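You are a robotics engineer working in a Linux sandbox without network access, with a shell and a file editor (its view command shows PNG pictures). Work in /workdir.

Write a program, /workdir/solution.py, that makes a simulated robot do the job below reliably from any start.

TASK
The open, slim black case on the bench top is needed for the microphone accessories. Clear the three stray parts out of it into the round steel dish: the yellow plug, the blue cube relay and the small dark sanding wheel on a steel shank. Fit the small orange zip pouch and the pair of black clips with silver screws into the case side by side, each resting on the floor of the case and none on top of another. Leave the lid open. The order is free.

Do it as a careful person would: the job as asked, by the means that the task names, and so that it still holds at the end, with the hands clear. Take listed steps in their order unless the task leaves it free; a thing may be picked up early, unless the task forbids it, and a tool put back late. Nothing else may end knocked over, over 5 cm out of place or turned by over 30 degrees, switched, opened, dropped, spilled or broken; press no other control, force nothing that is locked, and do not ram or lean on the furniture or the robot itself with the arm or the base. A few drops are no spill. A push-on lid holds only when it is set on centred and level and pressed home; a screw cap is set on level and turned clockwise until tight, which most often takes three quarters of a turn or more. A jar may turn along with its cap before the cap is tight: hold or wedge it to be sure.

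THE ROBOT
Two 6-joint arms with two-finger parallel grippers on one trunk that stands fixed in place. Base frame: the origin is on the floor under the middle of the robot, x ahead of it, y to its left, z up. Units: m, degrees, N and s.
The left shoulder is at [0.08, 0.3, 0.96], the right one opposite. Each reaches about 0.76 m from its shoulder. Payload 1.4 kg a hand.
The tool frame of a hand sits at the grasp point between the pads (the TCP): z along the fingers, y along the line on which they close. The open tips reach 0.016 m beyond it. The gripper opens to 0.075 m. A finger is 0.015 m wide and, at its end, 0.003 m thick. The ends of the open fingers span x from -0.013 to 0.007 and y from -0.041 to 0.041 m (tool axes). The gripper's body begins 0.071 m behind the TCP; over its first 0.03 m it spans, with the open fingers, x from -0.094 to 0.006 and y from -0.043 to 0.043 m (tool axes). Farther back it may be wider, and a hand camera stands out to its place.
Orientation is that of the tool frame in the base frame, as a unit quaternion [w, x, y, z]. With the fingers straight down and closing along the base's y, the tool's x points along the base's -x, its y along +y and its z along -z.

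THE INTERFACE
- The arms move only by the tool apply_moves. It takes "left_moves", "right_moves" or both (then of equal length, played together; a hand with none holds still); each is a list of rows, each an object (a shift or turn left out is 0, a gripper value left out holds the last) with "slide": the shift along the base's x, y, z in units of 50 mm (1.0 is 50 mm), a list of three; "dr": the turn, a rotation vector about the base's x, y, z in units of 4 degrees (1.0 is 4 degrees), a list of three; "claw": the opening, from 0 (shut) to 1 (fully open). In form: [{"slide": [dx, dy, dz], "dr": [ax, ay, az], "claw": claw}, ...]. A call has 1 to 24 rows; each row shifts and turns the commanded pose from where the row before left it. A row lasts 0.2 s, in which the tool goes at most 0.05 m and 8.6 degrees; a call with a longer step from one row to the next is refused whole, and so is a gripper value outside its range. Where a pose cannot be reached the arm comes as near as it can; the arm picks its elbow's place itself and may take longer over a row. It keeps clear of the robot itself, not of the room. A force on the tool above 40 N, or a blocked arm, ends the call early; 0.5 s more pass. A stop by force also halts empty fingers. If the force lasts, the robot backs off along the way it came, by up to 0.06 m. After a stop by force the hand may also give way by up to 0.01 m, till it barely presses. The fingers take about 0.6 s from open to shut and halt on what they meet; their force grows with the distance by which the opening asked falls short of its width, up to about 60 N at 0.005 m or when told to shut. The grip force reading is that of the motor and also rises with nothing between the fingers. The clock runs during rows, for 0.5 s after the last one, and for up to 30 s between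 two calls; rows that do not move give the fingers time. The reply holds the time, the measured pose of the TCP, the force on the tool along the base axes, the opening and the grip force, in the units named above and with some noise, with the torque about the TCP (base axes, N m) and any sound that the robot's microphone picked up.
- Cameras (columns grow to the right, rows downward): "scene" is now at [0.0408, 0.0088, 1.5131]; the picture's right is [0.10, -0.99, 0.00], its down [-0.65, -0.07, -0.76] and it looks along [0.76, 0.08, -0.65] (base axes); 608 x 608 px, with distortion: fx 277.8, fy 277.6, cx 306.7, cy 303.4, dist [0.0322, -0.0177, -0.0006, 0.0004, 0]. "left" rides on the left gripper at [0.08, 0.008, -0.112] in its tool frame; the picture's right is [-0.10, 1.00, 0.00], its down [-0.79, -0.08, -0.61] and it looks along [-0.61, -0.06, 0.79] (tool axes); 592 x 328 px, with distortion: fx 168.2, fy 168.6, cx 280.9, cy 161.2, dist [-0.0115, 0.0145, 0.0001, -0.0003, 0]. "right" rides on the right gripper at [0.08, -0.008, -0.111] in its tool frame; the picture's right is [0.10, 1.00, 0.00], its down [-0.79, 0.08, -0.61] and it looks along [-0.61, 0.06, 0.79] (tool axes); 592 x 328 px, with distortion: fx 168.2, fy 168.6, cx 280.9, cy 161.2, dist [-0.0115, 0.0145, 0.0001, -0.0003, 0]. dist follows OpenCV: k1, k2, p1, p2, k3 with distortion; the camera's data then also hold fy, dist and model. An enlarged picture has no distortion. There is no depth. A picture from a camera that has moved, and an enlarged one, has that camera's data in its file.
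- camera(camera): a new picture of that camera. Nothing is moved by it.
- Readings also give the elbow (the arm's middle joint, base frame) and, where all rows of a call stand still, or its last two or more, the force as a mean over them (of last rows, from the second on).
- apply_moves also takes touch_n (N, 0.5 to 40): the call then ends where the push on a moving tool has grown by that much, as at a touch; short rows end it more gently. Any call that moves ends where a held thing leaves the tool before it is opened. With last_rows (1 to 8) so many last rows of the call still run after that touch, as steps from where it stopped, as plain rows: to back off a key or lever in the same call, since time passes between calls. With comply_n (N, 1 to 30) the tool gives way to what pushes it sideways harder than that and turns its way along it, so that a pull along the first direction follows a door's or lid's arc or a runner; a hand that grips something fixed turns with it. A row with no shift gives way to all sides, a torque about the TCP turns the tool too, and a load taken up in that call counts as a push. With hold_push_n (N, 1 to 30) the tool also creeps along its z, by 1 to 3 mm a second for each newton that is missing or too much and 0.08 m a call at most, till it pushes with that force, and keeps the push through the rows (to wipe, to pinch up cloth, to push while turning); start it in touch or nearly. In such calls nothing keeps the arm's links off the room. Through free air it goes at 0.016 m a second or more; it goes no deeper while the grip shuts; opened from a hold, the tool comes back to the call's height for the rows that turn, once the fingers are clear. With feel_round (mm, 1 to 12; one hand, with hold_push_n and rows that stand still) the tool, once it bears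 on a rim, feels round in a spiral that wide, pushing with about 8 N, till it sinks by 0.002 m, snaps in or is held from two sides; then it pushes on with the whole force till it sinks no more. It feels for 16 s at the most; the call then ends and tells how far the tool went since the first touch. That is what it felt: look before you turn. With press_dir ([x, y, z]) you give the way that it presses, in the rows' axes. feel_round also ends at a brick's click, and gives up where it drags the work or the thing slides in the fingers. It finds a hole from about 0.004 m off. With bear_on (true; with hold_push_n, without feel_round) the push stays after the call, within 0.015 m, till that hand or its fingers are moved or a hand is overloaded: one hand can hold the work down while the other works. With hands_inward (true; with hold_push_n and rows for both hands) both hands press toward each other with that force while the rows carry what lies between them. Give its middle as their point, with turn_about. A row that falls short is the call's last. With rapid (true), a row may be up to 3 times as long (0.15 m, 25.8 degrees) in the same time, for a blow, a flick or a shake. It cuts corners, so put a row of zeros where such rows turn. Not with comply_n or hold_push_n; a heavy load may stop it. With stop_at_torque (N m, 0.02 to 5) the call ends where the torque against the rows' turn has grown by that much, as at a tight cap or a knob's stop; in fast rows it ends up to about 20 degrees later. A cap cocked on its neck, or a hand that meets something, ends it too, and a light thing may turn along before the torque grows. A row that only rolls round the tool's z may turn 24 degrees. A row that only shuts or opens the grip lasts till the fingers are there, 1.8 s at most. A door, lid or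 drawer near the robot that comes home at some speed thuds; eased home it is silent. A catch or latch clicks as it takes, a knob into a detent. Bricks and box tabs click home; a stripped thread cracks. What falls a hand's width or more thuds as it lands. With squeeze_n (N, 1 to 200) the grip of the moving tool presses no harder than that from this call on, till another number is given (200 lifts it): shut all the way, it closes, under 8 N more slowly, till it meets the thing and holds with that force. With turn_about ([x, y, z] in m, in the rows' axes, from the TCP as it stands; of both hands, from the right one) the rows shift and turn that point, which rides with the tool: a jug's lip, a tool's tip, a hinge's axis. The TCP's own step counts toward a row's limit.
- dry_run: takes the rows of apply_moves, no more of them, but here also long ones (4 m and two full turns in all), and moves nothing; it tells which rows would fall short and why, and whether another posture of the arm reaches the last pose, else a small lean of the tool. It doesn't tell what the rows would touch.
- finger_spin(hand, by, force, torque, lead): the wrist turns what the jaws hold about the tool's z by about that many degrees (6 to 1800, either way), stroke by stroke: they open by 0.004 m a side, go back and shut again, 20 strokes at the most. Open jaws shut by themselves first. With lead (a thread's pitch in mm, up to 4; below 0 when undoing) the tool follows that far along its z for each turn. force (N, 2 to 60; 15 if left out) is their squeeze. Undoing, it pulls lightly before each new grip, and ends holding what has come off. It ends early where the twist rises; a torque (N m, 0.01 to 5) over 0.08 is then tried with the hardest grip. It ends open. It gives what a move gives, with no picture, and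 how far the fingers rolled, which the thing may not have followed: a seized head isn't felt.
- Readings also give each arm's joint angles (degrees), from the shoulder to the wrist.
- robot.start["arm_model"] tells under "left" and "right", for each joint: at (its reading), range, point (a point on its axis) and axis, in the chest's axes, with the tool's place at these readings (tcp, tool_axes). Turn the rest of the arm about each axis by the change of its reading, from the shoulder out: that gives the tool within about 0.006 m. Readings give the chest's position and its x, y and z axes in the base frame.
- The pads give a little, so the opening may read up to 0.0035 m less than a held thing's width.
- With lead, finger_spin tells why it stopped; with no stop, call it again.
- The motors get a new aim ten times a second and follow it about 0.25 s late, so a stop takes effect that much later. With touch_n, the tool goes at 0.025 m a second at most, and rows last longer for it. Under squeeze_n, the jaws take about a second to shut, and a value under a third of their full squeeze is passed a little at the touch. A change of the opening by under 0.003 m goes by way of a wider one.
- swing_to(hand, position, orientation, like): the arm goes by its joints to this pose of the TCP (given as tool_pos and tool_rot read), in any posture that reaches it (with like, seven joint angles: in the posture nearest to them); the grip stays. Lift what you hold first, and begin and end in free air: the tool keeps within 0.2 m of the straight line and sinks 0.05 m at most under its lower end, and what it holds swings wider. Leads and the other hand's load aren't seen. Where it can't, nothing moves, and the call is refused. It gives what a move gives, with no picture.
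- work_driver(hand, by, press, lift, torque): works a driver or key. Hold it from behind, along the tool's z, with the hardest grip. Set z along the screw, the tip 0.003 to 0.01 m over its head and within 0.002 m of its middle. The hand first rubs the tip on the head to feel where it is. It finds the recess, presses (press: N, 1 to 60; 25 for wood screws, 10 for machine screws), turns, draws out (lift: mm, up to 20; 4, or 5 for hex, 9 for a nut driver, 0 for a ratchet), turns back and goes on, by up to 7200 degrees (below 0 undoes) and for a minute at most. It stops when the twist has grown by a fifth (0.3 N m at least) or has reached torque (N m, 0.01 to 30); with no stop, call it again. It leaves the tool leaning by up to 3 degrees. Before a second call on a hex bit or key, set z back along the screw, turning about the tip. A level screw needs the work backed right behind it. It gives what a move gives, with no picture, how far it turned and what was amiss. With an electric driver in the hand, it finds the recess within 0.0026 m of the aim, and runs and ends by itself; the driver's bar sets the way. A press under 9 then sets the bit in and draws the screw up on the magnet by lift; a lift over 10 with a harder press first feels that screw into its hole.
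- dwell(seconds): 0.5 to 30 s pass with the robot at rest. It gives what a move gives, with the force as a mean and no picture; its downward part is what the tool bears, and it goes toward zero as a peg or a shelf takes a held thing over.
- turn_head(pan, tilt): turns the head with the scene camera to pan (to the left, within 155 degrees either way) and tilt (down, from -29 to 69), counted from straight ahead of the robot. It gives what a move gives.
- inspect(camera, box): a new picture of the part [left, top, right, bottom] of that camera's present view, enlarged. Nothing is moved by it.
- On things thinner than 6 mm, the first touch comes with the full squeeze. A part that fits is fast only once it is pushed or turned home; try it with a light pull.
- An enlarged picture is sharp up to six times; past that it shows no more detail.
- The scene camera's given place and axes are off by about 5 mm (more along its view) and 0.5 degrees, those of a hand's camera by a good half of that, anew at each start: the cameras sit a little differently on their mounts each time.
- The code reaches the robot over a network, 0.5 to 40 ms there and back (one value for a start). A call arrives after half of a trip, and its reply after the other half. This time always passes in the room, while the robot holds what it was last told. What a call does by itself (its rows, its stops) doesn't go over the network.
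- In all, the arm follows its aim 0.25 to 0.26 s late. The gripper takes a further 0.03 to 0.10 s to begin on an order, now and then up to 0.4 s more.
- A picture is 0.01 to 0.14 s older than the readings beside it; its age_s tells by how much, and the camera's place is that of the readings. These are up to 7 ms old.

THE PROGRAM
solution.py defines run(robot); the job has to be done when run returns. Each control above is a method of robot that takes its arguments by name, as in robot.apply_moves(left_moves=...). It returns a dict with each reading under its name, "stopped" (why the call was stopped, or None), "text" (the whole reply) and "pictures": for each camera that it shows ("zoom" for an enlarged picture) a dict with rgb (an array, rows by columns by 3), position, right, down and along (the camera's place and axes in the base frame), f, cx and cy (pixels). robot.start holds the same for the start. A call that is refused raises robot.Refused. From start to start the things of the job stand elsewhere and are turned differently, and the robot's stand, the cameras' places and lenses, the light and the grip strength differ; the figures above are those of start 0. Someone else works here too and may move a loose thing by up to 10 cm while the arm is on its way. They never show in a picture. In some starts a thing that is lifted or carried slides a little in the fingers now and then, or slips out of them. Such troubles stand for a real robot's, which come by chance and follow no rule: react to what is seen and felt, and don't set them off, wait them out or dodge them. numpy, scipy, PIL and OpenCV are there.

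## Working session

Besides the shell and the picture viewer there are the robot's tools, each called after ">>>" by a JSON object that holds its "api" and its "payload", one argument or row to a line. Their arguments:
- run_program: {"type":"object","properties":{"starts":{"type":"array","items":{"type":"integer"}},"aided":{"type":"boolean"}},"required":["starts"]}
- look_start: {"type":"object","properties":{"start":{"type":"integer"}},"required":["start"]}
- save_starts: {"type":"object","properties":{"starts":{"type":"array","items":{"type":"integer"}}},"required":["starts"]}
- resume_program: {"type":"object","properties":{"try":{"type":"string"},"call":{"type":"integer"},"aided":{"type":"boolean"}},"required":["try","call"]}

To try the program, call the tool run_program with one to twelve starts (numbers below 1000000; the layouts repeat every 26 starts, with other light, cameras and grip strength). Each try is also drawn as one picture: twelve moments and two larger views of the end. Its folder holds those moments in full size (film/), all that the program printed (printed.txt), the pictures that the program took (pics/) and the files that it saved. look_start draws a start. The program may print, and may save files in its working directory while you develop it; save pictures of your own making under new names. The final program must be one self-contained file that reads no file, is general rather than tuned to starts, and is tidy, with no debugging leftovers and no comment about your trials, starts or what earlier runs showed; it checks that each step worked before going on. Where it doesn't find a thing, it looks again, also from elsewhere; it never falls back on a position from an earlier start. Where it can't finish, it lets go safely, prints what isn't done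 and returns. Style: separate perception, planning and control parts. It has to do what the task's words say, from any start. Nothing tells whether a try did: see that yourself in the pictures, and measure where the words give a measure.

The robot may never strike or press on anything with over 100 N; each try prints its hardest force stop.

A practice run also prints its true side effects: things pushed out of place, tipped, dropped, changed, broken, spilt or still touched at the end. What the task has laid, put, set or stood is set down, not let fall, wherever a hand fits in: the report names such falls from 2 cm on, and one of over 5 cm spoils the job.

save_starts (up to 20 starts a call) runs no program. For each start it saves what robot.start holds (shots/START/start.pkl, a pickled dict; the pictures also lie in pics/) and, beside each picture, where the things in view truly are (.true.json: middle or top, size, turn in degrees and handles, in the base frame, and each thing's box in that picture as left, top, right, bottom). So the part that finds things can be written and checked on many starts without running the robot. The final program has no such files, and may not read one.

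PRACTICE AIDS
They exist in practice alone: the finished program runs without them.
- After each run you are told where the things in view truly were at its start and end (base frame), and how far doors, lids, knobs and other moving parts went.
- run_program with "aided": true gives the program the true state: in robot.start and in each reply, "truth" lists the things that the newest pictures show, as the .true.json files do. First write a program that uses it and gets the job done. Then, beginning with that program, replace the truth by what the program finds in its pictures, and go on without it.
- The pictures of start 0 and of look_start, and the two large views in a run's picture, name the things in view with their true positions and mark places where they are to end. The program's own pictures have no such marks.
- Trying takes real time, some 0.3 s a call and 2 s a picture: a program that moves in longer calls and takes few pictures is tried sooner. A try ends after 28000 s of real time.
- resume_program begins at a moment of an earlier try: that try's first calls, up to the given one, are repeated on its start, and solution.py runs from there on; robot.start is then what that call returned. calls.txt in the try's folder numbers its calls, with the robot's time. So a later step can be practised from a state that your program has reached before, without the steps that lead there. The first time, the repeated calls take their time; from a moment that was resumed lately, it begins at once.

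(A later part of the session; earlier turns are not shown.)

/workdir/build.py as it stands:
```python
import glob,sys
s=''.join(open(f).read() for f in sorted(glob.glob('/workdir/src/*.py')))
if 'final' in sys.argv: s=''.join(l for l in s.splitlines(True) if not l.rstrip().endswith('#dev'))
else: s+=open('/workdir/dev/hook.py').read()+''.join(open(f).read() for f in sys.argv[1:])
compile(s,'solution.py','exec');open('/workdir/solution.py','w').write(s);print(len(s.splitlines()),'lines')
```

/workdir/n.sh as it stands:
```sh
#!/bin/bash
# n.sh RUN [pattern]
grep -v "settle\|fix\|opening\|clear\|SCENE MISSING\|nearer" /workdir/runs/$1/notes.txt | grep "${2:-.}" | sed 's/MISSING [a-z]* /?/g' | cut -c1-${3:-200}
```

```bash
cd /workdir; for s in 3 16 22; do echo == $s; ./n.sh 013_start$s . 150; done
```

```text
== 3
[5] LIFT 0.0
[7] SCENE case:b(659,248,-94)0.56 dish:b(518,-3,0)0.75 plug:c(637,295,-94)0.55 relay:c(634,240,-4)0.47 wheel:c(625,172,-94)0.54 pouch:b(515,340,160)0.
[21] PLAN relay>dish(555,-5) l 1.2+0.4 [b0 t35 w28|b-1 t36]
[37] DROP blue relay [573.2  52.4  29. ]
[43] SCENE relay:b(539,101,36)0.76
[43] PLAN relay>dish(549,16) l 1.1+0.9 [b-5 t40 w28|b-3 t39]
[68] SCENE relay:d(549,19,114)0.80
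[68] PLAN wheel>dish(540,-32) l 4.1+1.4 [b-5 t30 w44|b3 t32]
[81] SETBACK the fingers have missed the sanding wheel
[86] SCENE wheel:c(625,172,-94)0.00
[88] LOOK 1.0 [602.4  79.  174.2]
[90] SCENE wheel:c(668,154,-170)0.45
[90] PLAN wheel>dish(525,-29) l 1.9+2.0 [b-5 t40 w22|b-9 t40]
[95]    again sanding wheel [((0.17), 13)] 0.32 25
[95] SETBACK the sanding wheel is not to be seen
[98] SCENE wheel:c(675,163,10)0.27
[98] PLAN wheel>dish(519,-35) l 2.9+1.3 [b-5 t40 w22|b0 t39]
[115] DROP sanding wheel [544.1  37.9  29. ]
[121] SCENE relay:d(549,8,109)0.80 wheel:d(538,37,157)0.35
[121] PLAN  plug>dish(525,-41) l 1.5+2.5 [b0 t30 w44|b8 t32]
[136] DROP yellow plug [554.   66.7  29. ]
[142] SCENE plug:b(554,126,50)0.52
[142] PLAN  plug>dish(519,-38) l 1.6+2.2 [b0 t30 w26|b-4 t32]
[165] SCENE plug:d(522,-38,-23)0.68
[165] PLAN pouch>case(663,302) l 0.8+2.7 [b0 t40 w40|b-12 t42]
[178] DROP orange pouch [606.6 319.6  29. ]
[184] LOOK 0.27 [650.4 326.5 234.2]
[187] LOOK 0.36 [569.2 -19.4 140.1]
[191] LOOK 0.29 [643.9  64.2 148. ]
[193] FALLEN orange pouch 0.4 [554.4 304.   52. ] [-0.4 -0.3  0.9]
[193] SCENE pouch:r(554,304,29U)0.40
[193] PLAN pouch>case(653,213) l 1.1+2.4 [b-10 t18 w40|b13 t44]
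[199]    again orange pouch [((0.25), 17)] 0.28 89
[199] SETBACK the orange pouch is not to be seen
[202] SCENE pouch:r(554,304,29U)0.39
[202] PLAN pouch>case(663,311) l 0.7+2.4 [b-9 t14 w40|b-11 t37]
[208]    again orange pouch [((0.41), 17)] 0.28 86
[211] SETBACK the fingers have missed the orange pouch
[216] SCENE pouch:r(545,299,29U)0.39
[216] PLAN pouch>case(654,186) l 0.4+4.7 [b1 t20 w40|b3 t45]
[222]    again orange pouch [((0.3), 14)] 0.26 105
[222] SETBACK the orange pouch is not to be seen
[225] PLAN pouch>case(657,228) l 0.4+3.4 [b2 t20 w40|b-2 t51]
[231]    again orange pouch [((0.35), 14)] 0.25 106
[238] SETBACK the fingers have missed the orange pouch
[243] PLAN pouch>case(656,216) l 2.4+2.9 [b7 t16 w40|b-11 t50]
[249]    again orange pouch [((0.26), 14)] 0.26 107
[249] SETBACK the orange pouch is not to be seen
[252] PLAN pouch>case(657,231) l 2.4+2.9 [b7 t16 w40|b-8 t50]
[258]    again orange pouch [((0.34), 14)] 0.26 105
[265] SETBACK the fingers have missed the orange pouch
[270] PLAN pouch>case(657,228) l 2.6+3.3 [b1 t15 w40|b9 t49]
[276]    again orange pouch [((0.27), 11)] 0.29 107
[276] SETBACK the orange pouch is not to be seen
[279] PLAN pouch>case(661,285) l 2.6+3.7 [b2 t15 w40|b-10 t46]
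[285]    again orange pouch [((0.27), 12)] 0.26 107
[290] SETBACK the fingers have missed the orange pouch
[295] PLAN pouch>case(663,302) l 2.4+3.2 [b2 t20 w40|b-3 t49]
[301]    again orange pouch [((0.31), 16)] 0.27 104
[301] SETBACK the orange pouch is not to be seen
[304] PLAN pouch>case(663,305) l 3.0+2.5 [b7 t16 w40|b-7 t45]
[310]    again orange pouch [((0.37), 17)] 0.06 105
[317] SETBACK the fingers have missed the orange pouch
[322] PLAN pouch>case(656,219) l 2.8+3.3 [b7 t16 w40|b5 t45]
[328]    again orange pouch [((0.41), 12)] 0.43 67
[328] SETBACK the orange pouch has moved
[331] SCENE pouch:b(595,328,32)0.27
[331] PLAN  clip>case(646,159) l 0.6+0.6 [b0 t35 w26|b-1 t37]
[345] DROP black clip [584.6 201.1  29. ]
[350] SCENE clip:b(511,164,-57)0.71 ?clip
[351] LOOK 0.33 [677.7 355.4 118.1]
[354] LOOK 0.3 [608.1 -14.1 170.8]
[358] LOOK 0.29 [631.8  70.8 152.4]
[360] FALLEN black clip 0.25 [536.5 262.6  18. ] [ 0.2 -1.   0.1]
[360] SCENE clip:r(537,263,116U)0.25
[360] PLAN  clip>case(661,164) l 0.6+0.7 [b0 t35 w26|b1 t37]
[373] DROP black clip [578.3 164.4  29. ]
[374]    SOUND heard thud
[378] SCENE clip:r(535,265,115U)0.27 ?clip
[379] LOOK 0.27 [625.6 303.2 193.9]
[382] LOOK 0.36 [597.2 -30.7 193. ]
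[386] LOOK 0.29 [563.1 236.9 165.7]
[388] SCENE clip:c(679,355,175U)0.30
[388] PLAN  clip>case(648,156) l 0.6+1.0 [b-1 t25 w26|b1 t42]
[405] DROP black clip [580.6 221.5  29. ]
[410] SCENE pouch:b(594,327,30)0.27 clip:b(477,202,40)0.47 ?clip
[411] LOOK 0.33 [657.  411.1 213.1]
[414] LOOK 0.3 [566.7 -14.8 201. ]
[418] LOOK 0.29 [591.6  71.4 183.5]
[420] FALLEN black clip 0.29 [744.3 473.8  22. ] [0.2 0.4 0.9]
[420] SCENE clip:r(744,474,105U)0.29
[420] PLAN  clip>case(665,296) l 0.6+0.7 [b0 t35 w26|b3 t35]
[449] SCENE pouch:b(582,332,38)0.42 clip:r(744,474,100U)0.27 clip:c(664,294,-8)0.49
[449] PLAN  clip>bench(536,216) l 0.6+10.5 [b0 t35 w26|b1 t36]
[477] SCENE clip:r(745,474,104U)0.29 clip:b(535,216,-50)0.65
[477] PLAN  clip>case(674,338) l 0.6+0.6 [b0 t35 w26|b-1 t40]
[505] SCENE clip:c(678,337,-7)0.47
[505] PLAN wheel>dish(516,10) l 20.2+2.4 [b20 t21 w44|b4 t7]
[519] SETBACK the fingers have missed the sanding wheel
[525] SCENE relay:d(547,-1,101)0.73 wheel:d(554,31,148)0.38 plug:d(522,-36,-25)0.69 clip:r(744,474,105U)0.28
[539] PLAN wheel>dish(525,34) r 3.5+2.3 [b0 t35 w44|b-4 t31]
[567] SCENE relay:d(540,-8,105)0.80 clip:r(741,475,100U)0.28 wheel:d(523,26,157)0.45
[567] cpu 357
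== 16
[5] LIFT 2.999999999999999
[7] SCENE case:b(668,200,-91)0.59 dish:b(593,-77,0)0.81 plug:c(643,247,-89)0.63 relay:c(644,190,-1)0.57 wheel:c(644,123,-89)0.56 pouch:b(505,328,87)0.
[21] PLAN relay>dish(609,-55) l 1.2+1.8 [b0 t40 w28|b2 t47]
[37] DROP blue relay [633.8 121.1  29. ]
[43] SCENE wheel:c(644,123,-89)0.00 ?relay
[45] LOOK 0.8 [701.8 176.9 193.5]
[49] LOOK 0.25 [603.8 307.2 180.8]
[52] LOOK 0.33 [572.9 -11.6 197.8]
[54] FALLEN blue relay 0.0 [0. 0. 0.] [0. 0. 1.]
[54] SCENE wheel:c(637,121,-89)0.63 ?relay
[54] PLAN  clip>bench(516,199) l 0.0+3.6 [b0 t10 w26|b-1 t10]
[78] SCENE case:b(667,200,-91)0.63 plug:c(642,247,-89)0.64 wheel:c(635,121,-90)0.00 clip:b(518,200,-92)0.67 ?relay
[80] LOOK 0.83 [661.5 116.2 154.9]
[84] LOOK 0.29 [658.1 -62.7 119.4]
[87] LOOK 0.1 [674.6 182.5 128.4]
[89] FALLEN blue relay 0.0 [0. 0. 0.] [0. 0. 1.]
[89] SCENE wheel:c(636,122,-89)0.29 ?relay
[89] PLAN  plug>dish(585,-52) l 2.1+1.6 [b0 t40 w44|b7 t43]
[102] DROP yellow plug [589.9 -17.4  29. ]
[108] SCENE case:b(668,200,-91)0.64 wheel:c(638,123,-90)0.59 clip:b(513,202,-98)0.70 plug:d(629,-84,-37)0.54 relay:b(571,217,14)0.63
[108] PLAN relay>dish(594,-52) l 0.7+1.5 [b0 t40 w28|b3 t42]
[134] SCENE relay:d(590,-50,-36)0.64
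[134] PLAN wheel>dish(558,-67) l 4.4+4.1 [b-5 t35 w44|b-6 t41]
[151] DROP sanding wheel [623.  101.8  29. ]
[157] SCENE wheel:c(674,141,-38)0.41
[157] PLAN wheel>dish(579,-106) l 1.4+2.1 [b0 t45 w22|b-13 t52]
[188] SCENE wheel:d(573,-108,-13)0.49
[188] PLAN pouch>case(668,261) l 0.6+2.5 [b0 t35 w40|b-14 t39]
[200] DROP orange pouch [595.1 292.2  29. ]
[205] SCENE pouch:b(571,307,72U)0.47
[205] PLAN pouch>case(651,138) l 0.5+2.3 [b-0 t35 w22|b12 t41]
[219] DROP orange pouch [632.9 143.   29. ]
[224] SCENE pouch:c(651,143,98)0.74
[224] PLAN  clip>case(678,294) l 0.9+1.8 [b0 t30 w26|b-0 t36]
[238] DROP black clip [527.2 171.   29. ]
[243] SCENE clip:b(512,215,-92)0.67 clip:b(573,65,66)0.65
[243] PLAN  clip>case(659,225) l 0.6+1.9 [b0 t35 w26|b-3 t34]
[258] DROP black clip [620.4 223.7  29. ]
[263] SCENE clip:c(650,245,4)0.35
[263] PLAN  clip>case(697,170) l 4.2+1.3 [b0 t40 w60|b-5 t44]
[277] DROP black clip [624.5 124.2  29. ]
[283] SCENE clip:b(569,166,147)0.63
[283] PLAN  clip>case(675,291) l 0.6+1.2 [b0 t35 w26|b1 t36]
[311] SCENE clip:c(679,291,176)0.49
[311] PLAN  plug>dish(624,-73) l 3.1+1.5 [b0 t50 w26|b-5 t50]
[341] SCENE plug:d(625,-77,-33)0.78
[341] PLAN  clip>case(662,237) l 0.7+2.3 [b0 t35 w26|b-0 t34]
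[369] SCENE clip:c(661,238,4)0.44
[369] cpu 165
== 22
[5] LIFT -9.000000000000002
[7] SCENE case:b(662,253,-90)0.58 dish:b(537,-17,0)0.84 plug:c(636,299,91)0.55 relay:c(636,244,90)0.51 wheel:c(638,177,-88)0.57 pouch:b(520,379,115)0.
[21] PLAN relay>dish(571,-1) l 0.7+1.0 [b0 t35 w28|b-6 t35]
[37] DROP blue relay [612.9 205.   29. ]
[42] SCENE wheel:c(643,175,-105)0.21 ?relay
[44] LOOK 0.52 [696.9 216.4 215.5]
[46] SCENE relay:c(622,207,10)0.46
[46] PLAN relay>dish(574,-25) l 4.6+0.5 [b10 t36 w28|b3 t40]
[72] SCENE wheel:c(646,175,-105)0.50 relay:d(574,-28,-14)0.70
[72] PLAN wheel>dish(544,-4) l 3.3+1.4 [b0 t35 w44|b-0 t37]
[85] SETBACK the fingers have missed the sanding wheel
[90] SCENE wheel:c(647,159,164)0.37
[90] PLAN wheel>dish(556,14) l 2.9+1.1 [b0 t35 w22|b9 t37]
[96]    again sanding wheel [((0.08), 9)] 0.23 17
[96] SETBACK the sanding wheel is not to be seen
[99] SCENE wheel:c(647,159,164)0.40
[99] PLAN wheel>dish(556,14) l 2.9+1.4 [b0 t35 w22|b8 t30]
[115] DROP sanding wheel [618.8 121.5  29. ]
[120] SCENE plug:c(637,300,-87)0.57 clip:b(541,180,-173)0.79 wheel:b(520,147,-26)0.59
[120] PLAN wheel>dish(523,14) l 1.1+1.9 [b0 t20 w22|b-10 t26]
[143] SCENE wheel:d(518,12,4)0.64
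[143] PLAN  plug>dish(520,-25) l 1.5+1.5 [b0 t30 w44|b2 t32]
[160] DROP yellow plug [533.   12.8  29. ]
[166] SCENE wheel:d(518,9,4)0.64 plug:d(530,33,8U)0.40
[166] PLAN pouch>case(658,203) l 0.8+2.0 [b0 t40 w40|b11 t41]
[182] DROP orange pouch [604.2 262.2  29. ]
[188] LOOK 0.45 [654.6 335.  207.2]
[191] LOOK 0.47 [585.8 165.1 183.2]
[194] LOOK 0.89 [585.5 111.8 144.8]
[196] FALLEN orange pouch 0.0 [0. 0. 0.] [0. 0. 1.]
[196] PLAN  clip>case(653,329) l 0.4+0.8 [b0 t30 w26|b0 t33]
[207] DROP black clip [605.9 278.8  29. ]
[212] SCENE pouch:c(623,277,99)0.45 ?clip
[213] LOOK 0.42 [670.3 206.4 144.2]
[217] LOOK 0.43 [660.1 420.6 168.5]
[221] LOOK 0.62 [589.5 224.9 213.8]
[223] FALLEN black clip 0.0 [0. 0. 0.] [0. 0. 1.]
[223] PLAN pouch>case(662,302) l 4.9+3.0 [b-15 t15 w40|b-23 t23]
[229]    again orange pouch [((0.23), 10)] 0.38 11
[229] SETBACK the orange pouch is not to be seen
[232] SCENE pouch:c(623,277,98)0.46 ?clip
[233] LOOK 0.39 [637.8 209.6 134. ]
[236] LOOK 0.5 [629.5 398.1 209.3]
[240] LOOK 0.71 [603.1  21.8 148.7]
[242] FALLEN black clip 0.0 [0. 0. 0.] [0. 0. 1.]
[242] PLAN pouch>case(659,314) l 4.9+2.7 [b-15 t15 w40|b20 t20]
[248]    again orange pouch [((0.37), 11)] 0.38 11
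[255] SETBACK the fingers have missed the orange pouch
[260] SCENE case:b(662,254,-89)0.65 pouch:c(627,271,92)0.63 ?clip
[261] LOOK 0.5 [463.2 260.4 165.6]
[265] LOOK 0.17 [630.3 -11.  174.6]
[269] LOOK 0.3 [701.9 142.5 175.1]
[271] FALLEN black clip 0.08 [916.5 137.3  16. ] [-0.1  1.   0.2]
[271] PLAN  clip>case(671,345) l 0.8+0.9 [b0 t40 w26|b-1 t39]
[284] DROP black clip [633.7 324.1  29. ]
[291] LOOK 0.5 [457.  258.3 174.2]
[295] LOOK 0.25 [625.9  54.9 181.9]
[299] LOOK 0.44 [593.7 307.8 238.8]
[301] SCENE clip:c(622,353,-176U)0.26 clip:c(680,365,-179U)0.28
[301] PLAN  clip>case(658,161) l 4.1+1.4 [b10 t36 w26|b4 t39]
[316] DROP black clip [634.9 244.   29. ]
[321] SCENE case:b(658,253,-87)0.65 pouch:c(622,269,94)0.63 clip:c(673,365,-177U)0.00 ?clip
[322] LOOK 0.83 [618.3 434.1 162. ]
[325] LOOK 0.37 [659.8 170.2 181.6]
[329] LOOK 0.42 [626.2  48.1 216.7]
[331] FALLEN black clip 0.05 [905.6 135.6  16. ] [-0.   0.5 -0.9]
[331] SCENE clip:c(664,361,-175U)0.17 ?clip
[347] PLAN pouch>case(644,283) l 3.9+2.9 [b-15 t15 w40|b-20 t20]
[357] STOP [22.5  1.8] None None
[357] SETBACK the fingers do not get to the orange pouch
[361] SCENE pouch:c(625,270,93)0.59 clip:c(670,259,76)0.43 ?clip
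[363] LOOK 0.48 [504.3 221.2 118.9]
[366] LOOK 0.42 [545.5  38.1 102.9]
[369] LOOK 0.29 [643.8 218.4 140.6]
[371] FALLEN black clip 0.0 [0. 0. 0.] [0. 0. 1.]
[371] PLAN  clip>case(675,261) l 6.6+0.5 [b0 t40 w60|b3 t42]
[387] STOP [29.4  4.2] None None
[388] SETBACK the black clip does not get down
[392]    again case [((0.42), 10)] 0.42 10
[400] SCENE case:b(664,251,-86)0.63 pouch:c(627,266,94)0.65 clip:c(675,271,90)0.40 ?clip
[401] LOOK 0.46 [636.5 360.5 195.2]
[404] LOOK 0.36 [559.3  15.2 187.5]
[408] LOOK 0.22 [608.8 242.7 184.3]
[410] SCENE clip:c(632,359,-174U)0.33
[410] PLAN  clip>case(665,345) l 2.4+1.0 [b5 t30 w26|b1 t36]
[415]    again black clip [((0.05), 1)] 0.14 32
[415] SETBACK the black clip is not to be seen
[418] SCENE clip:c(632,359,-174U)0.00
[419] LOOK 1.0 [670.9 349.4 182.2]
[422] LOOK 1.0 [612.8 428.6 187.4]
[424] SCENE clip:c(637,358,-175U)0.14
[424] PLAN  clip>case(653,347) l 4.6+0.6 [b5 t35 w26|b2 t35]
[436] SETBACK the fingers have missed the black clip
[441] SCENE case:b(668,239,-85)0.62 pouch:c(631,254,95)0.00 clip:c(678,262,93)0.43 clip:c(639,346,-174U)0.00
[442] LOOK 0.87 [677.7 279.7 202.4]
[445] LOOK 1.0 [643.4 382.  196. ]
[449] LOOK 1.0 [615.7 262.2 123.4]
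[451] SCENE pouch:c(631,256,95)0.74 clip:c(635,338,-174U)0.15
[451] PLAN  clip>case(673,334) l 4.2+1.4 [b5 t35 w26|b-1 t38]
[456]    again black clip [((0.08), 14)] 0.21 54
[456] SETBACK the black clip is not to be seen
[459] SCENE clip:c(635,338,-174U)0.00
[460] LOOK 1.0 [648.2 254.9 147.3]
[463] LOOK 1.0 [642.4 285.7 124.6]
[465] SCENE clip:c(634,347,-175U)0.17
[465] PLAN  clip>case(649,335) l 3.1+2.0 [b5 t30 w26|b-5 t29]
[477] SETBACK the fingers have missed the black clip
[482] SCENE case:b(668,238,-84)0.62 pouch:c(632,254,96)0.00 clip:c(678,261,93)0.43 clip:c(633,345,-174U)0.00
[483] LOOK 0.76 [649.2 220.7 198.7]
[485] SCENE pouch:c(631,253,96)0.66 clip:c(715,206,-83U)0.36
[485] PLAN  clip>case(699,176) l 8.5+1.8 [b10 t51 w60|b1 t51]
[491]    again black clip [((0.04), 14)] 0.24 19
[491] SETBACK the black clip is not to be seen
[495] SCENE clip:c(715,206,-83U)0.00
[497] LOOK 0.99 [667.5 100.3 180.5]
[499] SCENE clip:c(712,209,-84U)0.44
[499] PLAN  plug>dish(541,-40) r 6.4+1.3 [b-10 t41 w44|b-4 t42]
[525] SCENE wheel:d(523,9,1)0.57 clip:c(712,209,-84U)0.00 plug:d(540,-45,83)0.56
[527] LOOK 1.0 [651.6 133.  181.5]
[529] SCENE clip:c(717,210,97U)0.38
[529] PLAN pouch>bench(515,255) l 9.0+7.0 [b15 t18 w40|b-2 t10]
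[542] SETBACK the fingers have missed the orange pouch
[547] SCENE case:b(670,239,-84)0.61 pouch:c(645,258,96)0.32 clip:c(672,261,88)0.32 clip:c(718,210,96U)0.00
[548] LOOK 0.96 [606.5 257.7 131. ]
[550] SCENE clip:c(713,211,98U)0.27
[550] PLAN  clip>bench(539,285) l 6.8+5.5 [b5 t50 w60|b-1 t48]
[555]    again black clip [((0.06), 3)] 0.2 22
[555] SETBACK the black clip is not to be seen
[559] SCENE clip:c(713,211,98U)0.00
[560] LOOK 1.0 [681.6 246.1 176.2]
[562] SCENE clip:c(715,210,90U)0.32
[562] PLAN  clip>case(702,180) l 6.7+1.6 [b5 t50 w60|b2 t49]
[576]    again case [((0.06), 21)] 0.14 141
[584] SCENE clip:c(702,180,98U)0.00
[585] LOOK 1.0 [651.6 225.1 145.7]
[587] SCENE clip:c(702,175,91U)0.23
[587] PLAN  clip>bench(551,254) l 4.3+10.9 [b0 t45 w60|b-2 t46]
[592]    again black clip [((0.07), 13)] 0.21 59
[592] SETBACK the black clip is not to be seen
[596] SCENE clip:c(702,175,91U)0.00
[598] LOOK 0.99 [677.1  88.7 185.5]
[600] SCENE clip:c(705,176,100U)0.44
[600] PLAN  clip>bench(551,204) l 4.8+11.7 [b5 t50 w60|b-1 t49]
[605]    again black clip [((0.06), 9)] 0.28 18
[627] SCENE clip:b(551,204,90U)0.00
[628] LOOK 1.0 [600.4 130.3 150.3]
[630] SCENE clip:b(553,201,-92U)0.50
[630] PLAN  clip>case(679,145) l 1.3+1.9 [b5 t45 w26|b-3 t44]
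[656] SCENE clip:c(684,144,-3U)0.36
[656] cpu 681
```

```bash
cd /workdir && python3 build.py && wc -l src/*.py solution.py && cat src/10_base.py src/20_shapes.py
```

```text
2383 lines
   115 src/10_base.py
   216 src/20_shapes.py
    99 src/25_arm.py
   193 src/30_view.py
   134 src/40_find.py
   220 src/45_scene.py
   158 src/50_locate.py
   158 src/60_room.py
   318 src/70_plan.py
   257 src/75_steps.py
   201 src/80_control.py
   278 src/90_job.py
  2383 solution.py
  4730 total
"""Clears three stray parts from a case into a dish and fits a pouch and two clips into it.

The parts of this file: geometry, the shapes of the things, perception, planning, control
and the job. All poses are 4 x 4 matrices in the bench frame, which is the base frame
raised to the bench top. Lengths are in metres.
"""
import itertools
import re
from contextlib import contextmanager, suppress
from dataclasses import dataclass, field, replace
from functools import cache, cached_property, partial

import cv2
import numpy as np
from scipy.linalg import block_diag
from scipy.optimize import least_squares
from scipy.spatial import ConvexHull
from scipy.spatial.transform import Rotation

# ======================================================================================
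# Geometry
# ======================================================================================

BENCH_ORIGIN = np.array([0.0, 0.0, 0.84])  # nominal; the calibration measures the rest
UP = np.array([0.0, 0.0, 1.0])
FINGERS_DOWN = np.diag([-1.0, 1.0, -1.0])


def turn(axis, degrees):
    """Rotation matrices about the axis "x", "y" or "z"."""
    angle = np.radians(degrees)
    k = "xyz".index(axis)
    i, j = (k + 1) % 3, (k + 2) % 3
    out = np.zeros(np.shape(angle) + (3, 3))
    out[..., k, k] = 1.0
    out[..., i, i] = out[..., j, j] = np.cos(angle)
    out[..., j, i], out[..., i, j] = np.sin(angle), -np.sin(angle)
    return out


def make_pose(position=(0.0, 0.0, 0.0), rotation=np.eye(3)):
    batch = np.broadcast_shapes(np.shape(position)[:-1], np.shape(rotation)[:-2])
    out = np.zeros(batch + (4, 4))
    out[..., :3, :3], out[..., :3, 3], out[..., 3, 3] = rotation, position, 1.0
    return out


def inverse(pose):
    back = np.swapaxes(pose[..., :3, :3], -1, -2)
    return make_pose(-(back @ pose[..., :3, 3:])[..., 0], back)


def carry(pose, points):
    """Points (M, 3) given in each of the poses, in the outer frame."""
    return points @ np.swapaxes(pose[..., :3, :3], -1, -2) + pose[..., None, :3, 3]


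def local(pose, points):
    """Points of the outer frame, in the frame of one pose."""
    return (points - pose[:3, 3]) @ pose[:3, :3]


def shifted(pose, shift):
    return make_pose(pose[..., :3, 3] + shift, pose[..., :3, :3])


def nudged(pose, step):
    """The pose shifted by step[:3] and turned about its own origin by step[3:]."""
    step = np.asarray(step, float)
    spin = Rotation.from_rotvec(step[..., 3:]).as_matrix()
    return make_pose(pose[..., :3, 3] + step[..., :3], spin @ pose[..., :3, :3])


def step_between(start, end):
    spin = Rotation.from_matrix(end[:3, :3] @ start[:3, :3].T).as_rotvec()
    return np.concatenate([end[:3, 3] - start[:3, 3], spin])


def line_between(start, end, spacing=0.01):
    """Poses along the straight way from one pose to another, both included."""
    step = step_between(start, end)
    count = int(max(length(step[:3]), 0.15 * length(step[3:])) / spacing) + 2
    return nudged(start, np.linspace(0.0, 1.0, count)[:, None] * step)


def levelled(rotation):
    """The nearest rotation that has one of its axes upright."""
    steepest = rotation[:, np.abs(rotation[2]).argmax()]
    return Rotation.align_vectors(UP, steepest * np.sign(steepest[2]))[0].as_matrix() @ rotation


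def heading(pose):
    return np.degrees(np.arctan2(pose[..., 1, 0], pose[..., 0, 0]))


def length(vectors):
    return np.sqrt(np.einsum("...i,...i->...", vectors, vectors))


def combinations(*axes):
    return np.stack(np.meshgrid(*axes, indexing="ij"), axis=-1).reshape(-1, len(axes)).astype(float)


def box_distance(points, centre, half):
    """Signed distance of points from a box that lies along the axes."""
    x, y, z = (np.abs(points[..., k] - centre[k]) - half[k] for k in range(3))
    outside = np.sqrt(np.maximum(x, 0) ** 2 + np.maximum(y, 0) ** 2 + np.maximum(z, 0) ** 2)
    return outside + np.minimum(np.maximum(np.maximum(x, y), z), 0)


def slab_distance(aside, above):
    """Distance from a body, given how far points lie beside it and above its top."""
    return np.hypot(np.maximum(aside, 0), np.maximum(above, 0)) + np.minimum(np.maximum(aside, above), 0)


# ======================================================================================
# The shapes of the things
# ======================================================================================

class Solid:
    """A convex piece of one material."""

    def __init__(self, material, corners):
        hull = ConvexHull(corners)
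        self.material = material
        self.corners = np.asarray(corners, float)[hull.vertices]
        self.faces = np.unique(hull.equations.round(6), axis=0)

    def hit(self, eye, rays):
        """How far along each ray the solid begins; infinite where the ray misses it."""
        slope = rays @ self.faces[:, :3].T + 1e-12
        reach = -(self.faces[:, :3] @ eye + self.faces[:, 3]) / slope
        enter = np.where(slope < 0, reach, 0.0).max(axis=1)
        leave = np.where(slope > 0, reach, np.inf).min(axis=1)
        return np.where(enter < leave, enter, np.inf)


def block(size, centre=(0, 0, 0), corner=0.0, top=None, bottom=None):
    """Corners of a box with rounded upright edges and rounded top and bottom edges."""
    half, points = np.array(size) / 2, []
    for side, radius in ((1, top), (-1, bottom)):
        radius = corner if radius is None else radius
        for sx, sy, around, over in combinations((-1, 1), (-1, 1), np.radians([0, 30, 60, 90]),
                                                 np.radians([0, 45, 90])):
            out = corner - radius * (1 - np.cos(over))
            points.append([sx * (half[0] - corner + out * np.cos(around)),
                           sy * (half[1] - corner + out * np.sin(around)),
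                           side * (half[2] - radius * (1 - np.sin(over)))])
    return np.unique(np.round(points, 6), axis=0) + centre


def rod(axis, ends, radii, centre=(0, 0, 0), sides=16):
    """Corners of a round or many-sided rod along the axis 0, 1 or 2."""
    around = (np.arange(sides) + 0.5) * 2 * np.pi / sides
    rings = [np.stack([np.full(sides, end), r * np.cos(around), r * np.sin(around)], axis=1)
             for end, r in zip(ends, np.broadcast_to(radii, 2))]
    return np.roll(np.vstack(rings), axis, axis=1) + centre


@dataclass(frozen=True)
class Hold:
    """A way to take a thing: at this point, across this axis, where it is this wide."""
    point: tuple
    across: tuple
    width: float
    play: float = 0.0     # so far to either side it may be taken as well
    cost: float = 0.0
    leeway: float = 1.0   # how readily it comes square in fingers that close askew
    floor: float = 0.0    # the fingertips stay this far above its support
    bite: float = 0.02    # and go at most this far beyond the point


@dataclass(eq=False)
class Kind:
    name: str
    solids: list                                 # what the cameras are to find
    goal: str = ""                               # the support on which it has to end
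    holds: list = field(default_factory=list)
    extras: list = field(default_factory=list)   # small pieces that only take up room
    upsets: list = field(default_factory=list)   # how it may lie other than upright
    symmetry: int = 360                          # it looks alike after this turn
    rounding: float = 0.002                      # the radius of its edges
    lid: np.ndarray = None                       # the pose of its lid, if it has one
    lid_angle: int = 0

    @cached_property
    def corners(self):
        return np.vstack([solid.corners for solid in self.solids] + self.extras)

    @cached_property
    def radius(self):
        return length(self.corners[:, :2]).max()

    @cached_property
    def boxes(self):
        """Centre, half size and edge radius of a box around each piece."""
        pieces = [solid.corners for solid in self.solids] + self.extras
        halves = [np.ptp(piece, axis=0) / 2 for piece in pieces]
        return [(piece.min(axis=0) + half, half, min(self.rounding, half.min()))
                for piece, half in zip(pieces, halves)]

    @cached_property
    def skin(self):
        """Points around the top and the bottom of each piece, to tell what it would run into."""
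        points = []
        for centre, half, edge in self.boxes:
            grid = combinations(*[np.linspace(-1, 1, int(h / 0.005) + 2) for h in half[:2]], (-1, 1))
            points.append(centre + (half - 0.2 * edge) * grid[np.abs(grid[:, :2]).max(axis=1) == 1])
        return np.vstack(points)

    @cached_property
    def outline(self):
        """Points around it as seen from above."""
        ring = self.corners[ConvexHull(self.corners[:, :2]).vertices] * [1, 1, 0]
        return np.vstack([np.linspace(a, b, int(length(b - a) / 0.01) + 1, endpoint=False)
                          for a, b in zip(ring, np.roll(ring, -1, axis=0))])

    def depth(self, rotation):
        """How far the lowest point lies under the origin at these rotations."""
        return -(rotation[..., 2, :] @ self.corners.T).min(axis=-1)


X, Y, Z = (1, 0, 0), (0, 1, 0), (0, 0, 1)
PLUG = Kind(
    "yellow plug", [Solid("yellow", block((0.036, 0.026, 0.014), corner=0.002))], "dish",
    [Hold((0, 0, 0.004), Y, 0.026, 0.005), Hold((0.004, 0, 0.003), X, 0.044, cost=1.0),
     Hold((0, 0, 0), Z, 0.014)],
    extras=[block((0.008, 0.018, 0.006), (0.022, 0, 0))], upsets=[turn("x", 90), turn("y", -90)])
RELAY = Kind(
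    "blue relay", [Solid("blue", block((0.028, 0.028, 0.026), corner=0.002))], "dish",
    [Hold((0, 0, 0), X, 0.028), Hold((0, 0, 0), Y, 0.028)],
    extras=[block((0.02, 0.018, 0.009), (0, 0, 0.0175))], symmetry=90)
WHEEL = Kind(
    "sanding wheel", [Solid("grit", rod(0, (-0.007, 0.037), 0.0107, sides=12)),
                      Solid("steel", rod(0, (-0.037, -0.007), 0.003, sides=8))], "dish",
    [Hold((0.013, 0, 0), Y, 0.022, 0.008, leeway=2.0),
     Hold((0.015, 0, 0), X, 0.044, cost=1.0, leeway=0.6, bite=-0.0035)], rounding=0.009)
POUCH = Kind(
    "orange pouch", [Solid("orange", block((0.1, 0.04, 0.022), corner=0.009))], "case",
    [Hold((0, 0, 0), Y, 0.04, 0.012), Hold((0, 0, 0), Z, 0.022, 0.012)],
    upsets=[turn("x", 90)], symmetry=180, rounding=0.008)
CLIP = Kind(
    "black clip", [Solid("black", block((0.06, 0.026, 0.012), (0, 0, -0.007), 0.0045)),
                   Solid("black", block((0.021, 0.0226, 0.015), (-0.0173, 0, 0.0047), 0.0042)),
                   Solid("steel", rod(2, (0.008, 0.01), 0.0086, (0.0147, 0, 0)))], "case",
    [Hold((-0.002, 0, -0.002), Y, 0.026, 0.01), Hold((-0.017, 0, 0), Z, 0.026),
     Hold((0, 0, -0.003), X, 0.06, cost=3.0)],
    extras=[rod(2, (-0.001, 0.008), 0.0086, (0.0147, 0, 0))],
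    upsets=[turn("x", 90), turn("x", -90), turn("x", 180)])

CASE_SIZE = np.array([0.27, 0.125, 0.03])
LID_SIZE = np.array([0.27, 0.125, 0.026])
CASE_CORNER = 0.022
CASE_WALL = 0.009
CASE_FLOOR = 0.014


@cache
def open_case(angle):
    """The case with its lid open by so many degrees. It is held by a wall or by the lid."""
    lid = (make_pose((0, CASE_SIZE[1] / 2, CASE_SIZE[2] + 0.0005), turn("x", -angle))
           @ make_pose((0, -CASE_SIZE[1] / 2, 0.0135)))
    x, y = (CASE_SIZE[:2] - CASE_WALL) / 2
    holds = [Hold(point, across, CASE_WALL, play, leeway=0.6, floor=CASE_FLOOR)
             for point, across, play in (((x, 0, 0.026), X, 0.02), ((-x, 0, 0.026), X, 0.02),
                                         ((0, -y, 0.026), Y, 0.04))]
    holds += [Hold(tuple(point), tuple(lid[:3, 2]), LID_SIZE[2], cost=3.0, leeway=0.5)
              for point in carry(lid, combinations(np.linspace(-0.08, 0.08, 5), [-0.052], [0]))]
    base = block(CASE_SIZE, (0, 0, CASE_SIZE[2] / 2), CASE_CORNER, 0.003, 0.007)
    cover = carry(lid, block(LID_SIZE, corner=CASE_CORNER, top=0.013, bottom=0.003))
    return Kind("case", [Solid("black", base), Solid("black", cover)], holds=holds, lid=lid,
                lid_angle=angle)


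CASE = open_case(100)

DISH_RIM, DISH_FOOT, DISH_HEIGHT, DISH_FLOOR = 0.0746, 0.062, 0.042, 0.017
DISH = Kind("dish", [
    Solid("sheet", rod(2, (DISH_HEIGHT - 0.001, DISH_HEIGHT), DISH_RIM, sides=40))], symmetry=1)

VESSELS = ("case", "dish")
WANTED = {CASE: 1, DISH: 1, PLUG: 1, RELAY: 1, WHEEL: 1, POUCH: 1, CLIP: 2}
LEVEL = {"bench": 0.0, "case": CASE_FLOOR, "dish": DISH_FLOOR,
         "rim": CASE_SIZE[2]}  # "rim" stands for any place on top of a wall or of another thing
FLOOR_GIVE = 0.008  # to fingers and loads, which may touch them, floors count as this much lower


@dataclass(eq=False)
class Thing:
    kind: Kind
    pose: np.ndarray
    support: str = "bench"
    score: float = 0.0  # how well it fits a picture; 0 while it is only expected here
    moves: int = 0      # how often it has been laid down

    @property
    def position(self):
        return self.pose[:3, 3]

    @property
    def rest(self):
        """Its rotation if it were laid on a level floor."""
        return levelled(self.pose[:3, :3])

    @property
    def level(self):
        """The height of what it lies on."""
        return self.position[2] - self.kind.depth(self.rest)


def body_distance(thing, points, give=FLOOR_GIVE):
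    """Signed distance of points from a thing."""
    points = local(thing.pose, points)
    x, y, z = points[..., 0], points[..., 1], points[..., 2]
    if thing.kind.name == "case":
        half = CASE_SIZE / 2 - CASE_CORNER
        outside = slab_distance(np.abs(x) - half[0], np.abs(y) - half[1]) - CASE_CORNER
        pieces = [slab_distance(np.maximum(outside, -outside - CASE_WALL), z - CASE_SIZE[2]),
                  slab_distance(outside, z - CASE_FLOOR + give),
                  box_distance(local(thing.kind.lid, points), (0, 0, 0), LID_SIZE / 2)]
    elif thing.kind is DISH:
        out = np.hypot(x, y)
        wall = np.interp(z, (DISH_FLOOR, DISH_HEIGHT), (DISH_FOOT, DISH_RIM - 0.005))
        pieces = [slab_distance(np.maximum(out - DISH_RIM, wall - out), z - DISH_HEIGHT),
                  slab_distance(out - DISH_RIM, z - DISH_FLOOR + give)]
    else:
        pieces = [box_distance(points, centre, half - edge) - edge
                  for centre, half, edge in thing.kind.boxes]
    return np.min(pieces, axis=0)
```

```bash
cd /workdir && cat src/90_job.py
```

```text
# ======================================================================================
# The job
# ======================================================================================

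PARKED = (38, 95, 95, 75, 0, 0)
CALIBRATING = ((-22, 58, 43, 70, -3, 65), (-12, 82, 72, 75, 0, 0), (-26, 57, 46, 53, 3, -66),
               (-27, 72, 59, 73, 3, -64), (-40, 70, 60, 70, 0, 30), (-38, 60, 45, 60, 0, -40))


class Job:
    ROUNDS = 36
    SQUEEZE = 30

    def __init__(self, robot):
        self.arms = {side: Arm(robot, side) for side in FEET}
        self.head = Head(robot)
        self.scene = Scene()
        self.pattern = None
        self.calibrated = set()
        self.home_of_case = None  # where the case stood before it was slid
        self.mishaps = []
        self.false_alarms = 0
        self.rng = np.random.default_rng(0)

    @property
    def room(self):
        return Room(self.scene.things, self.scene.clutter, self.mishaps)

    @property
    def planner(self):
        return Planner([arm.mover for arm in self.arms.values()], self.room, self.pattern.view.eye,
                       self.rng)

    def travel(self, arm, pose, **load):
        way = replace(arm.mover, **load).way(self.room, arm.aim, pose)
        if way is None:
            raise Setback("no free way")
        arm.follow(way)

    def park(self, arm):
        for _ in range(4):
            try:
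                if length(step_between(arm.pose, arm.posture(PARKED))[:3]) > 0.04:
                    self.travel(arm, arm.posture(PARKED))
                    arm.check_command()
                return
            except Setback:
                note("   park failed")  #dev
                with suppress(Setback):
                    arm.move_straight(arm.mover.drawn_back(arm.pose, 0.04, 0.0))

    def calibrate(self, arm):
        """Finds where the hand's camera sits, and how the arm's true pose differs from the read."""
        def visits(postures):
            for joints in postures:
                with suppress(Setback):
                    if arm.mover.clearance(self.room, arm.posture(joints)[None])[0] > 0.025:
                        self.travel(arm, arm.posture(joints))
                        yield

        steps = [arm.measure_mount() for _ in itertools.islice(visits(CALIBRATING), 3)]
        arm.mount = nudged(arm.given_mount, np.median(steps or [np.zeros(6)], axis=0))
        for _ in visits(CALIBRATING):
            arm.look(self.pattern)
            if len(arm.errors.postures) >= 4:
                break
        self.calibrated.add(arm.side)

    def calibrate_head(self):
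        view, scene = self.head.look(), Scene()
        scene.clear_up([view], Scene.SURE)
        self.head.lift = scene.fit_height(view)
        note("LIFT", self.head.lift * 1e3)  #dev

    def survey(self):
        """Looks at the bench with the head, and with a hand where that leaves a doubt."""
        view, scene = self.head.look(), self.scene
        earlier = self.pattern.view if self.pattern else view
        scene.doubt_what_differs(view)
        scene.clear_up([view], Scene.SURE)
        report(scene)  #dev
        self.pattern = BenchPattern(view, view.cover_of(*scene.things))
        if all(map(scene.vessel, VESSELS)):
            scene.clutter.learn(view, scene.things)
            scene.clear_up([view, *self.look_from_elsewhere()], Scene.FOUND)
            for kind in scene.missing():
                fit = scene.find_fallen(view, earlier, kind)
                note("FALLEN", kind.name, round(fit.score, 2), fit.position * 1e3, fit.pose[2, :3])  #dev
                if fit.score > Scene.EXPECTED:
                    scene.things.append(fit)
        report(scene)  #dev

    def hiding_places(self):
        """Points within reach at which a missing thing might lie unseen by the head."""
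        room = self.room
        spots = np.vstack([spots_on(name, room.vessel(name), 0.03 if name == "bench" else 0.015)
                           for name in ("bench", *VESSELS)]) + 0.008 * UP
        spots = spots[(room.distance(spots) > 0.004) & (spots[:, 0] < 0.76)]
        return spots[~room.in_sight(self.pattern.view.eye, spots)]

    def look_from_elsewhere(self):
        """Views from the left hand of the things in doubt and of the places that are hidden."""
        scene, arm, unseen = self.scene, self.arms["left"], self.hiding_places()
        for _ in range(3):
            if not scene.missing() or self.planner.lid_in_the_way(self.room):
                unseen = unseen[:0]
            targets = np.vstack([unseen] + [carry(thing.pose, thing.kind.skin) + 0.003 * UP
                                            for thing in scene.parts() if not thing.score])
            if not len(targets):
                break
            if arm.side not in self.calibrated:
                self.calibrate(arm)
            for pose, shown in plan_look(arm.mover, self.room, arm.mount, targets, self.rng):
                with suppress(Setback):
                    self.travel(arm, pose)
                    note("LOOK", shown.mean().round(2), pose[:3, 3] * 1e3)  #dev
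                    view = arm.look_closer(arm.look(self.pattern), targets[shown])
                    scene.clear_up([view], Scene.SURE)
                    unseen = unseen[~shown[:len(unseen)]]
                    yield view
                    break

    def glance(self, arm, target, load=()):
        """Makes sure from above the target that neither it nor anything near it has moved."""
        def is_near(thing, reach):
            return thing.support == "bench" and length(thing.position - arm.pose[:3, 3]) < reach

        views = [arm.look(self.pattern, load), self.head.look([arm])]
        keep("check", target, *self.scene.things)  #dev
        for thing in self.scene.things:
            if thing is target or is_near(thing, 0.3):
                before = thing.pose
                in_place = self.scene.find_again(views, thing)
                if thing.pose is not before and (thing is target or is_near(thing, 0.2)):
                    raise Setback(f"the {thing.kind.name} has moved")
                if thing is target and thing.kind.goal and in_place is False and not self.false_alarms:
                    self.false_alarms += 1
                    thing.score = 0.0
                    raise Setback(f"the {thing.kind.name} is not to be seen")
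        self.false_alarms = 0

    def grasp(self, arm, plan):
        stop, thing = plan.grip.stop, plan.thing
        arm.open_to(stop.opening)
        with self.noting_mishaps(stop):
            self.travel(arm, stop.above_empty)
            arm.settle(stop.above_empty, 0.003, 0.01)
        self.glance(arm, thing)
        seen, thing.score = thing.score, 0.0
        try:
            with self.noting_mishaps(stop):
                arm.move_straight(stop.pose)
                if arm.settle(stop.pose) > 0.009:
                    raise Setback(f"the fingers do not get to the {thing.kind.name}")
                arm.shut(self.SQUEEZE)
                if not arm.holds(plan.grip.hold.width):
                    if thing.kind.goal and not seen:
                        self.scene.things.remove(thing)
                    raise Setback(f"the fingers have missed the {thing.kind.name}")
        except Setback:
            self.let_go(arm, stop)
            raise

    @contextmanager
    def noting_mishaps(self, stop):
        try:
            yield
        except Setback:
            self.mishaps.append(stop.pose)
            raise

    def let_go(self, arm, stop):
        for _ in range(3):
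            if arm.squeezing:
                with suppress(Setback):
                    arm.open_to(max(stop.opening, arm.opening + 0.008))
        with suppress(Setback):
            arm.move_straight(make_pose((arm.pose + stop.above_empty - stop.pose)[:3, 3], arm.aim[:3, :3]))

    def drag_case(self, arm, plan):
        """Slides the case, or swings its lid."""
        case = plan.thing
        self.grasp(arm, plan)
        if self.home_of_case is None:
            self.home_of_case = case.pose
        with suppress(Setback), self.noting_mishaps(plan.grip.stop):
            arm.drag(plan.way)
        slid = arm.pose @ inverse(plan.release.pose) @ plan.laid.pose
        self.scene.move(case, replace(plan.laid, pose=make_pose(slid[:3, 3] * [1, 1, 0],
                                                                turn("z", heading(slid)))))
        self.let_go(arm, plan.release)

    def lay_down(self, arm, plan):
        stop = plan.release
        with self.noting_mishaps(stop):
            self.travel(arm, stop.above_full, load=plan.load)
            arm.settle(stop.above_full, 0.003, 0.01)
        self.glance(arm, self.scene.vessel(plan.laid.support), [plan.load])
        with self.noting_mishaps(stop):
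            arm.move_straight(stop.pose)
            if arm.settle(shifted(stop.pose, -0.002 * UP), 0.003) > 0.015:
                arm.move_straight(stop.above_full)
                raise Setback(f"the {plan.thing.kind.name} does not get down")

    def lower_on_the_spot(self, arm, load):
        poses = shifted(arm.pose, -np.outer(np.arange(0, 0.4, 0.002), UP))
        free = self.room.distance(carry(poses, load), give=0.0).min(axis=1) > 0
        with suppress(Setback):
            arm.move_straight(poses[np.argmin(free)])

    def carry_over(self, arm, plan):
        self.grasp(arm, plan)
        self.scene.things.remove(plan.thing)
        holding = partial(arm.holds, plan.grip.hold.width)
        with suppress(Setback):
            arm.move_straight(plan.grip.stop.above_full)
        for attempt in range(4):
            if not holding():
                raise Setback(f"the {plan.thing.kind.name} has slipped")
            if attempt:
                plan = self.planner.another_release(plan)
            with suppress(Setback):
                self.lay_down(arm, plan)
                if holding():
                    self.scene.things.append(plan.laid)
                break
        else:
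            self.lower_on_the_spot(arm, plan.load)
        self.let_go(arm, plan.release)

    def next_transfer(self):
        """The next transfer, planned for an arm that has been calibrated, or None."""
        while all(map(self.scene.vessel, VESSELS)):
            plan = self.planner.next_transfer(self.home_of_case)
            if plan is None or plan.side in self.calibrated:
                return plan
            self.park(self.arms["left"])
            self.calibrate(self.arms[plan.side])
        return None

    def what_is_undone(self):
        room, case = self.room, self.scene.vessel("case")
        for kind in room.missing():
            yield f"the {kind.name} was not found"
        for thing in room.parts():
            if not lies_well(room, thing):
                yield f"the {thing.kind.name} does not lie on the floor of the {thing.kind.goal}"
            elif not thing.score:
                yield f"the {thing.kind.name} was laid in the {thing.kind.goal} but cannot be seen there"
        if self.home_of_case is not None and displacement(case.pose, self.home_of_case) > 0.05:
            yield "the case is not back in its place"
        if case and case.kind.lid_angle < LID_OPEN:
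            yield "the lid is not fully open"

    def run(self):
        for arm in self.arms.values():
            with suppress(Setback):
                arm.follow(arm.mover.leg(arm.pose, arm.posture(PARKED)))
        self.calibrate_head()
        self.survey()
        for plan in itertools.islice(iter(self.next_transfer, None), self.ROUNDS):
            note("PLAN", desc(plan))  #dev
            arm = self.arms[plan.side]
            for other in self.arms.values():
                if other is not arm:
                    self.park(other)
            with suppress(Setback):
                (self.carry_over if plan.thing.kind.goal else self.drag_case)(arm, plan)
            self.park(arm)
            self.survey()
        for arm in self.arms.values():
            self.park(arm)
        undone = "; ".join(self.what_is_undone())
        print(f"Not done: {undone}." if undone else "The job is done.")


def run(robot):
    Job(robot).run()
```

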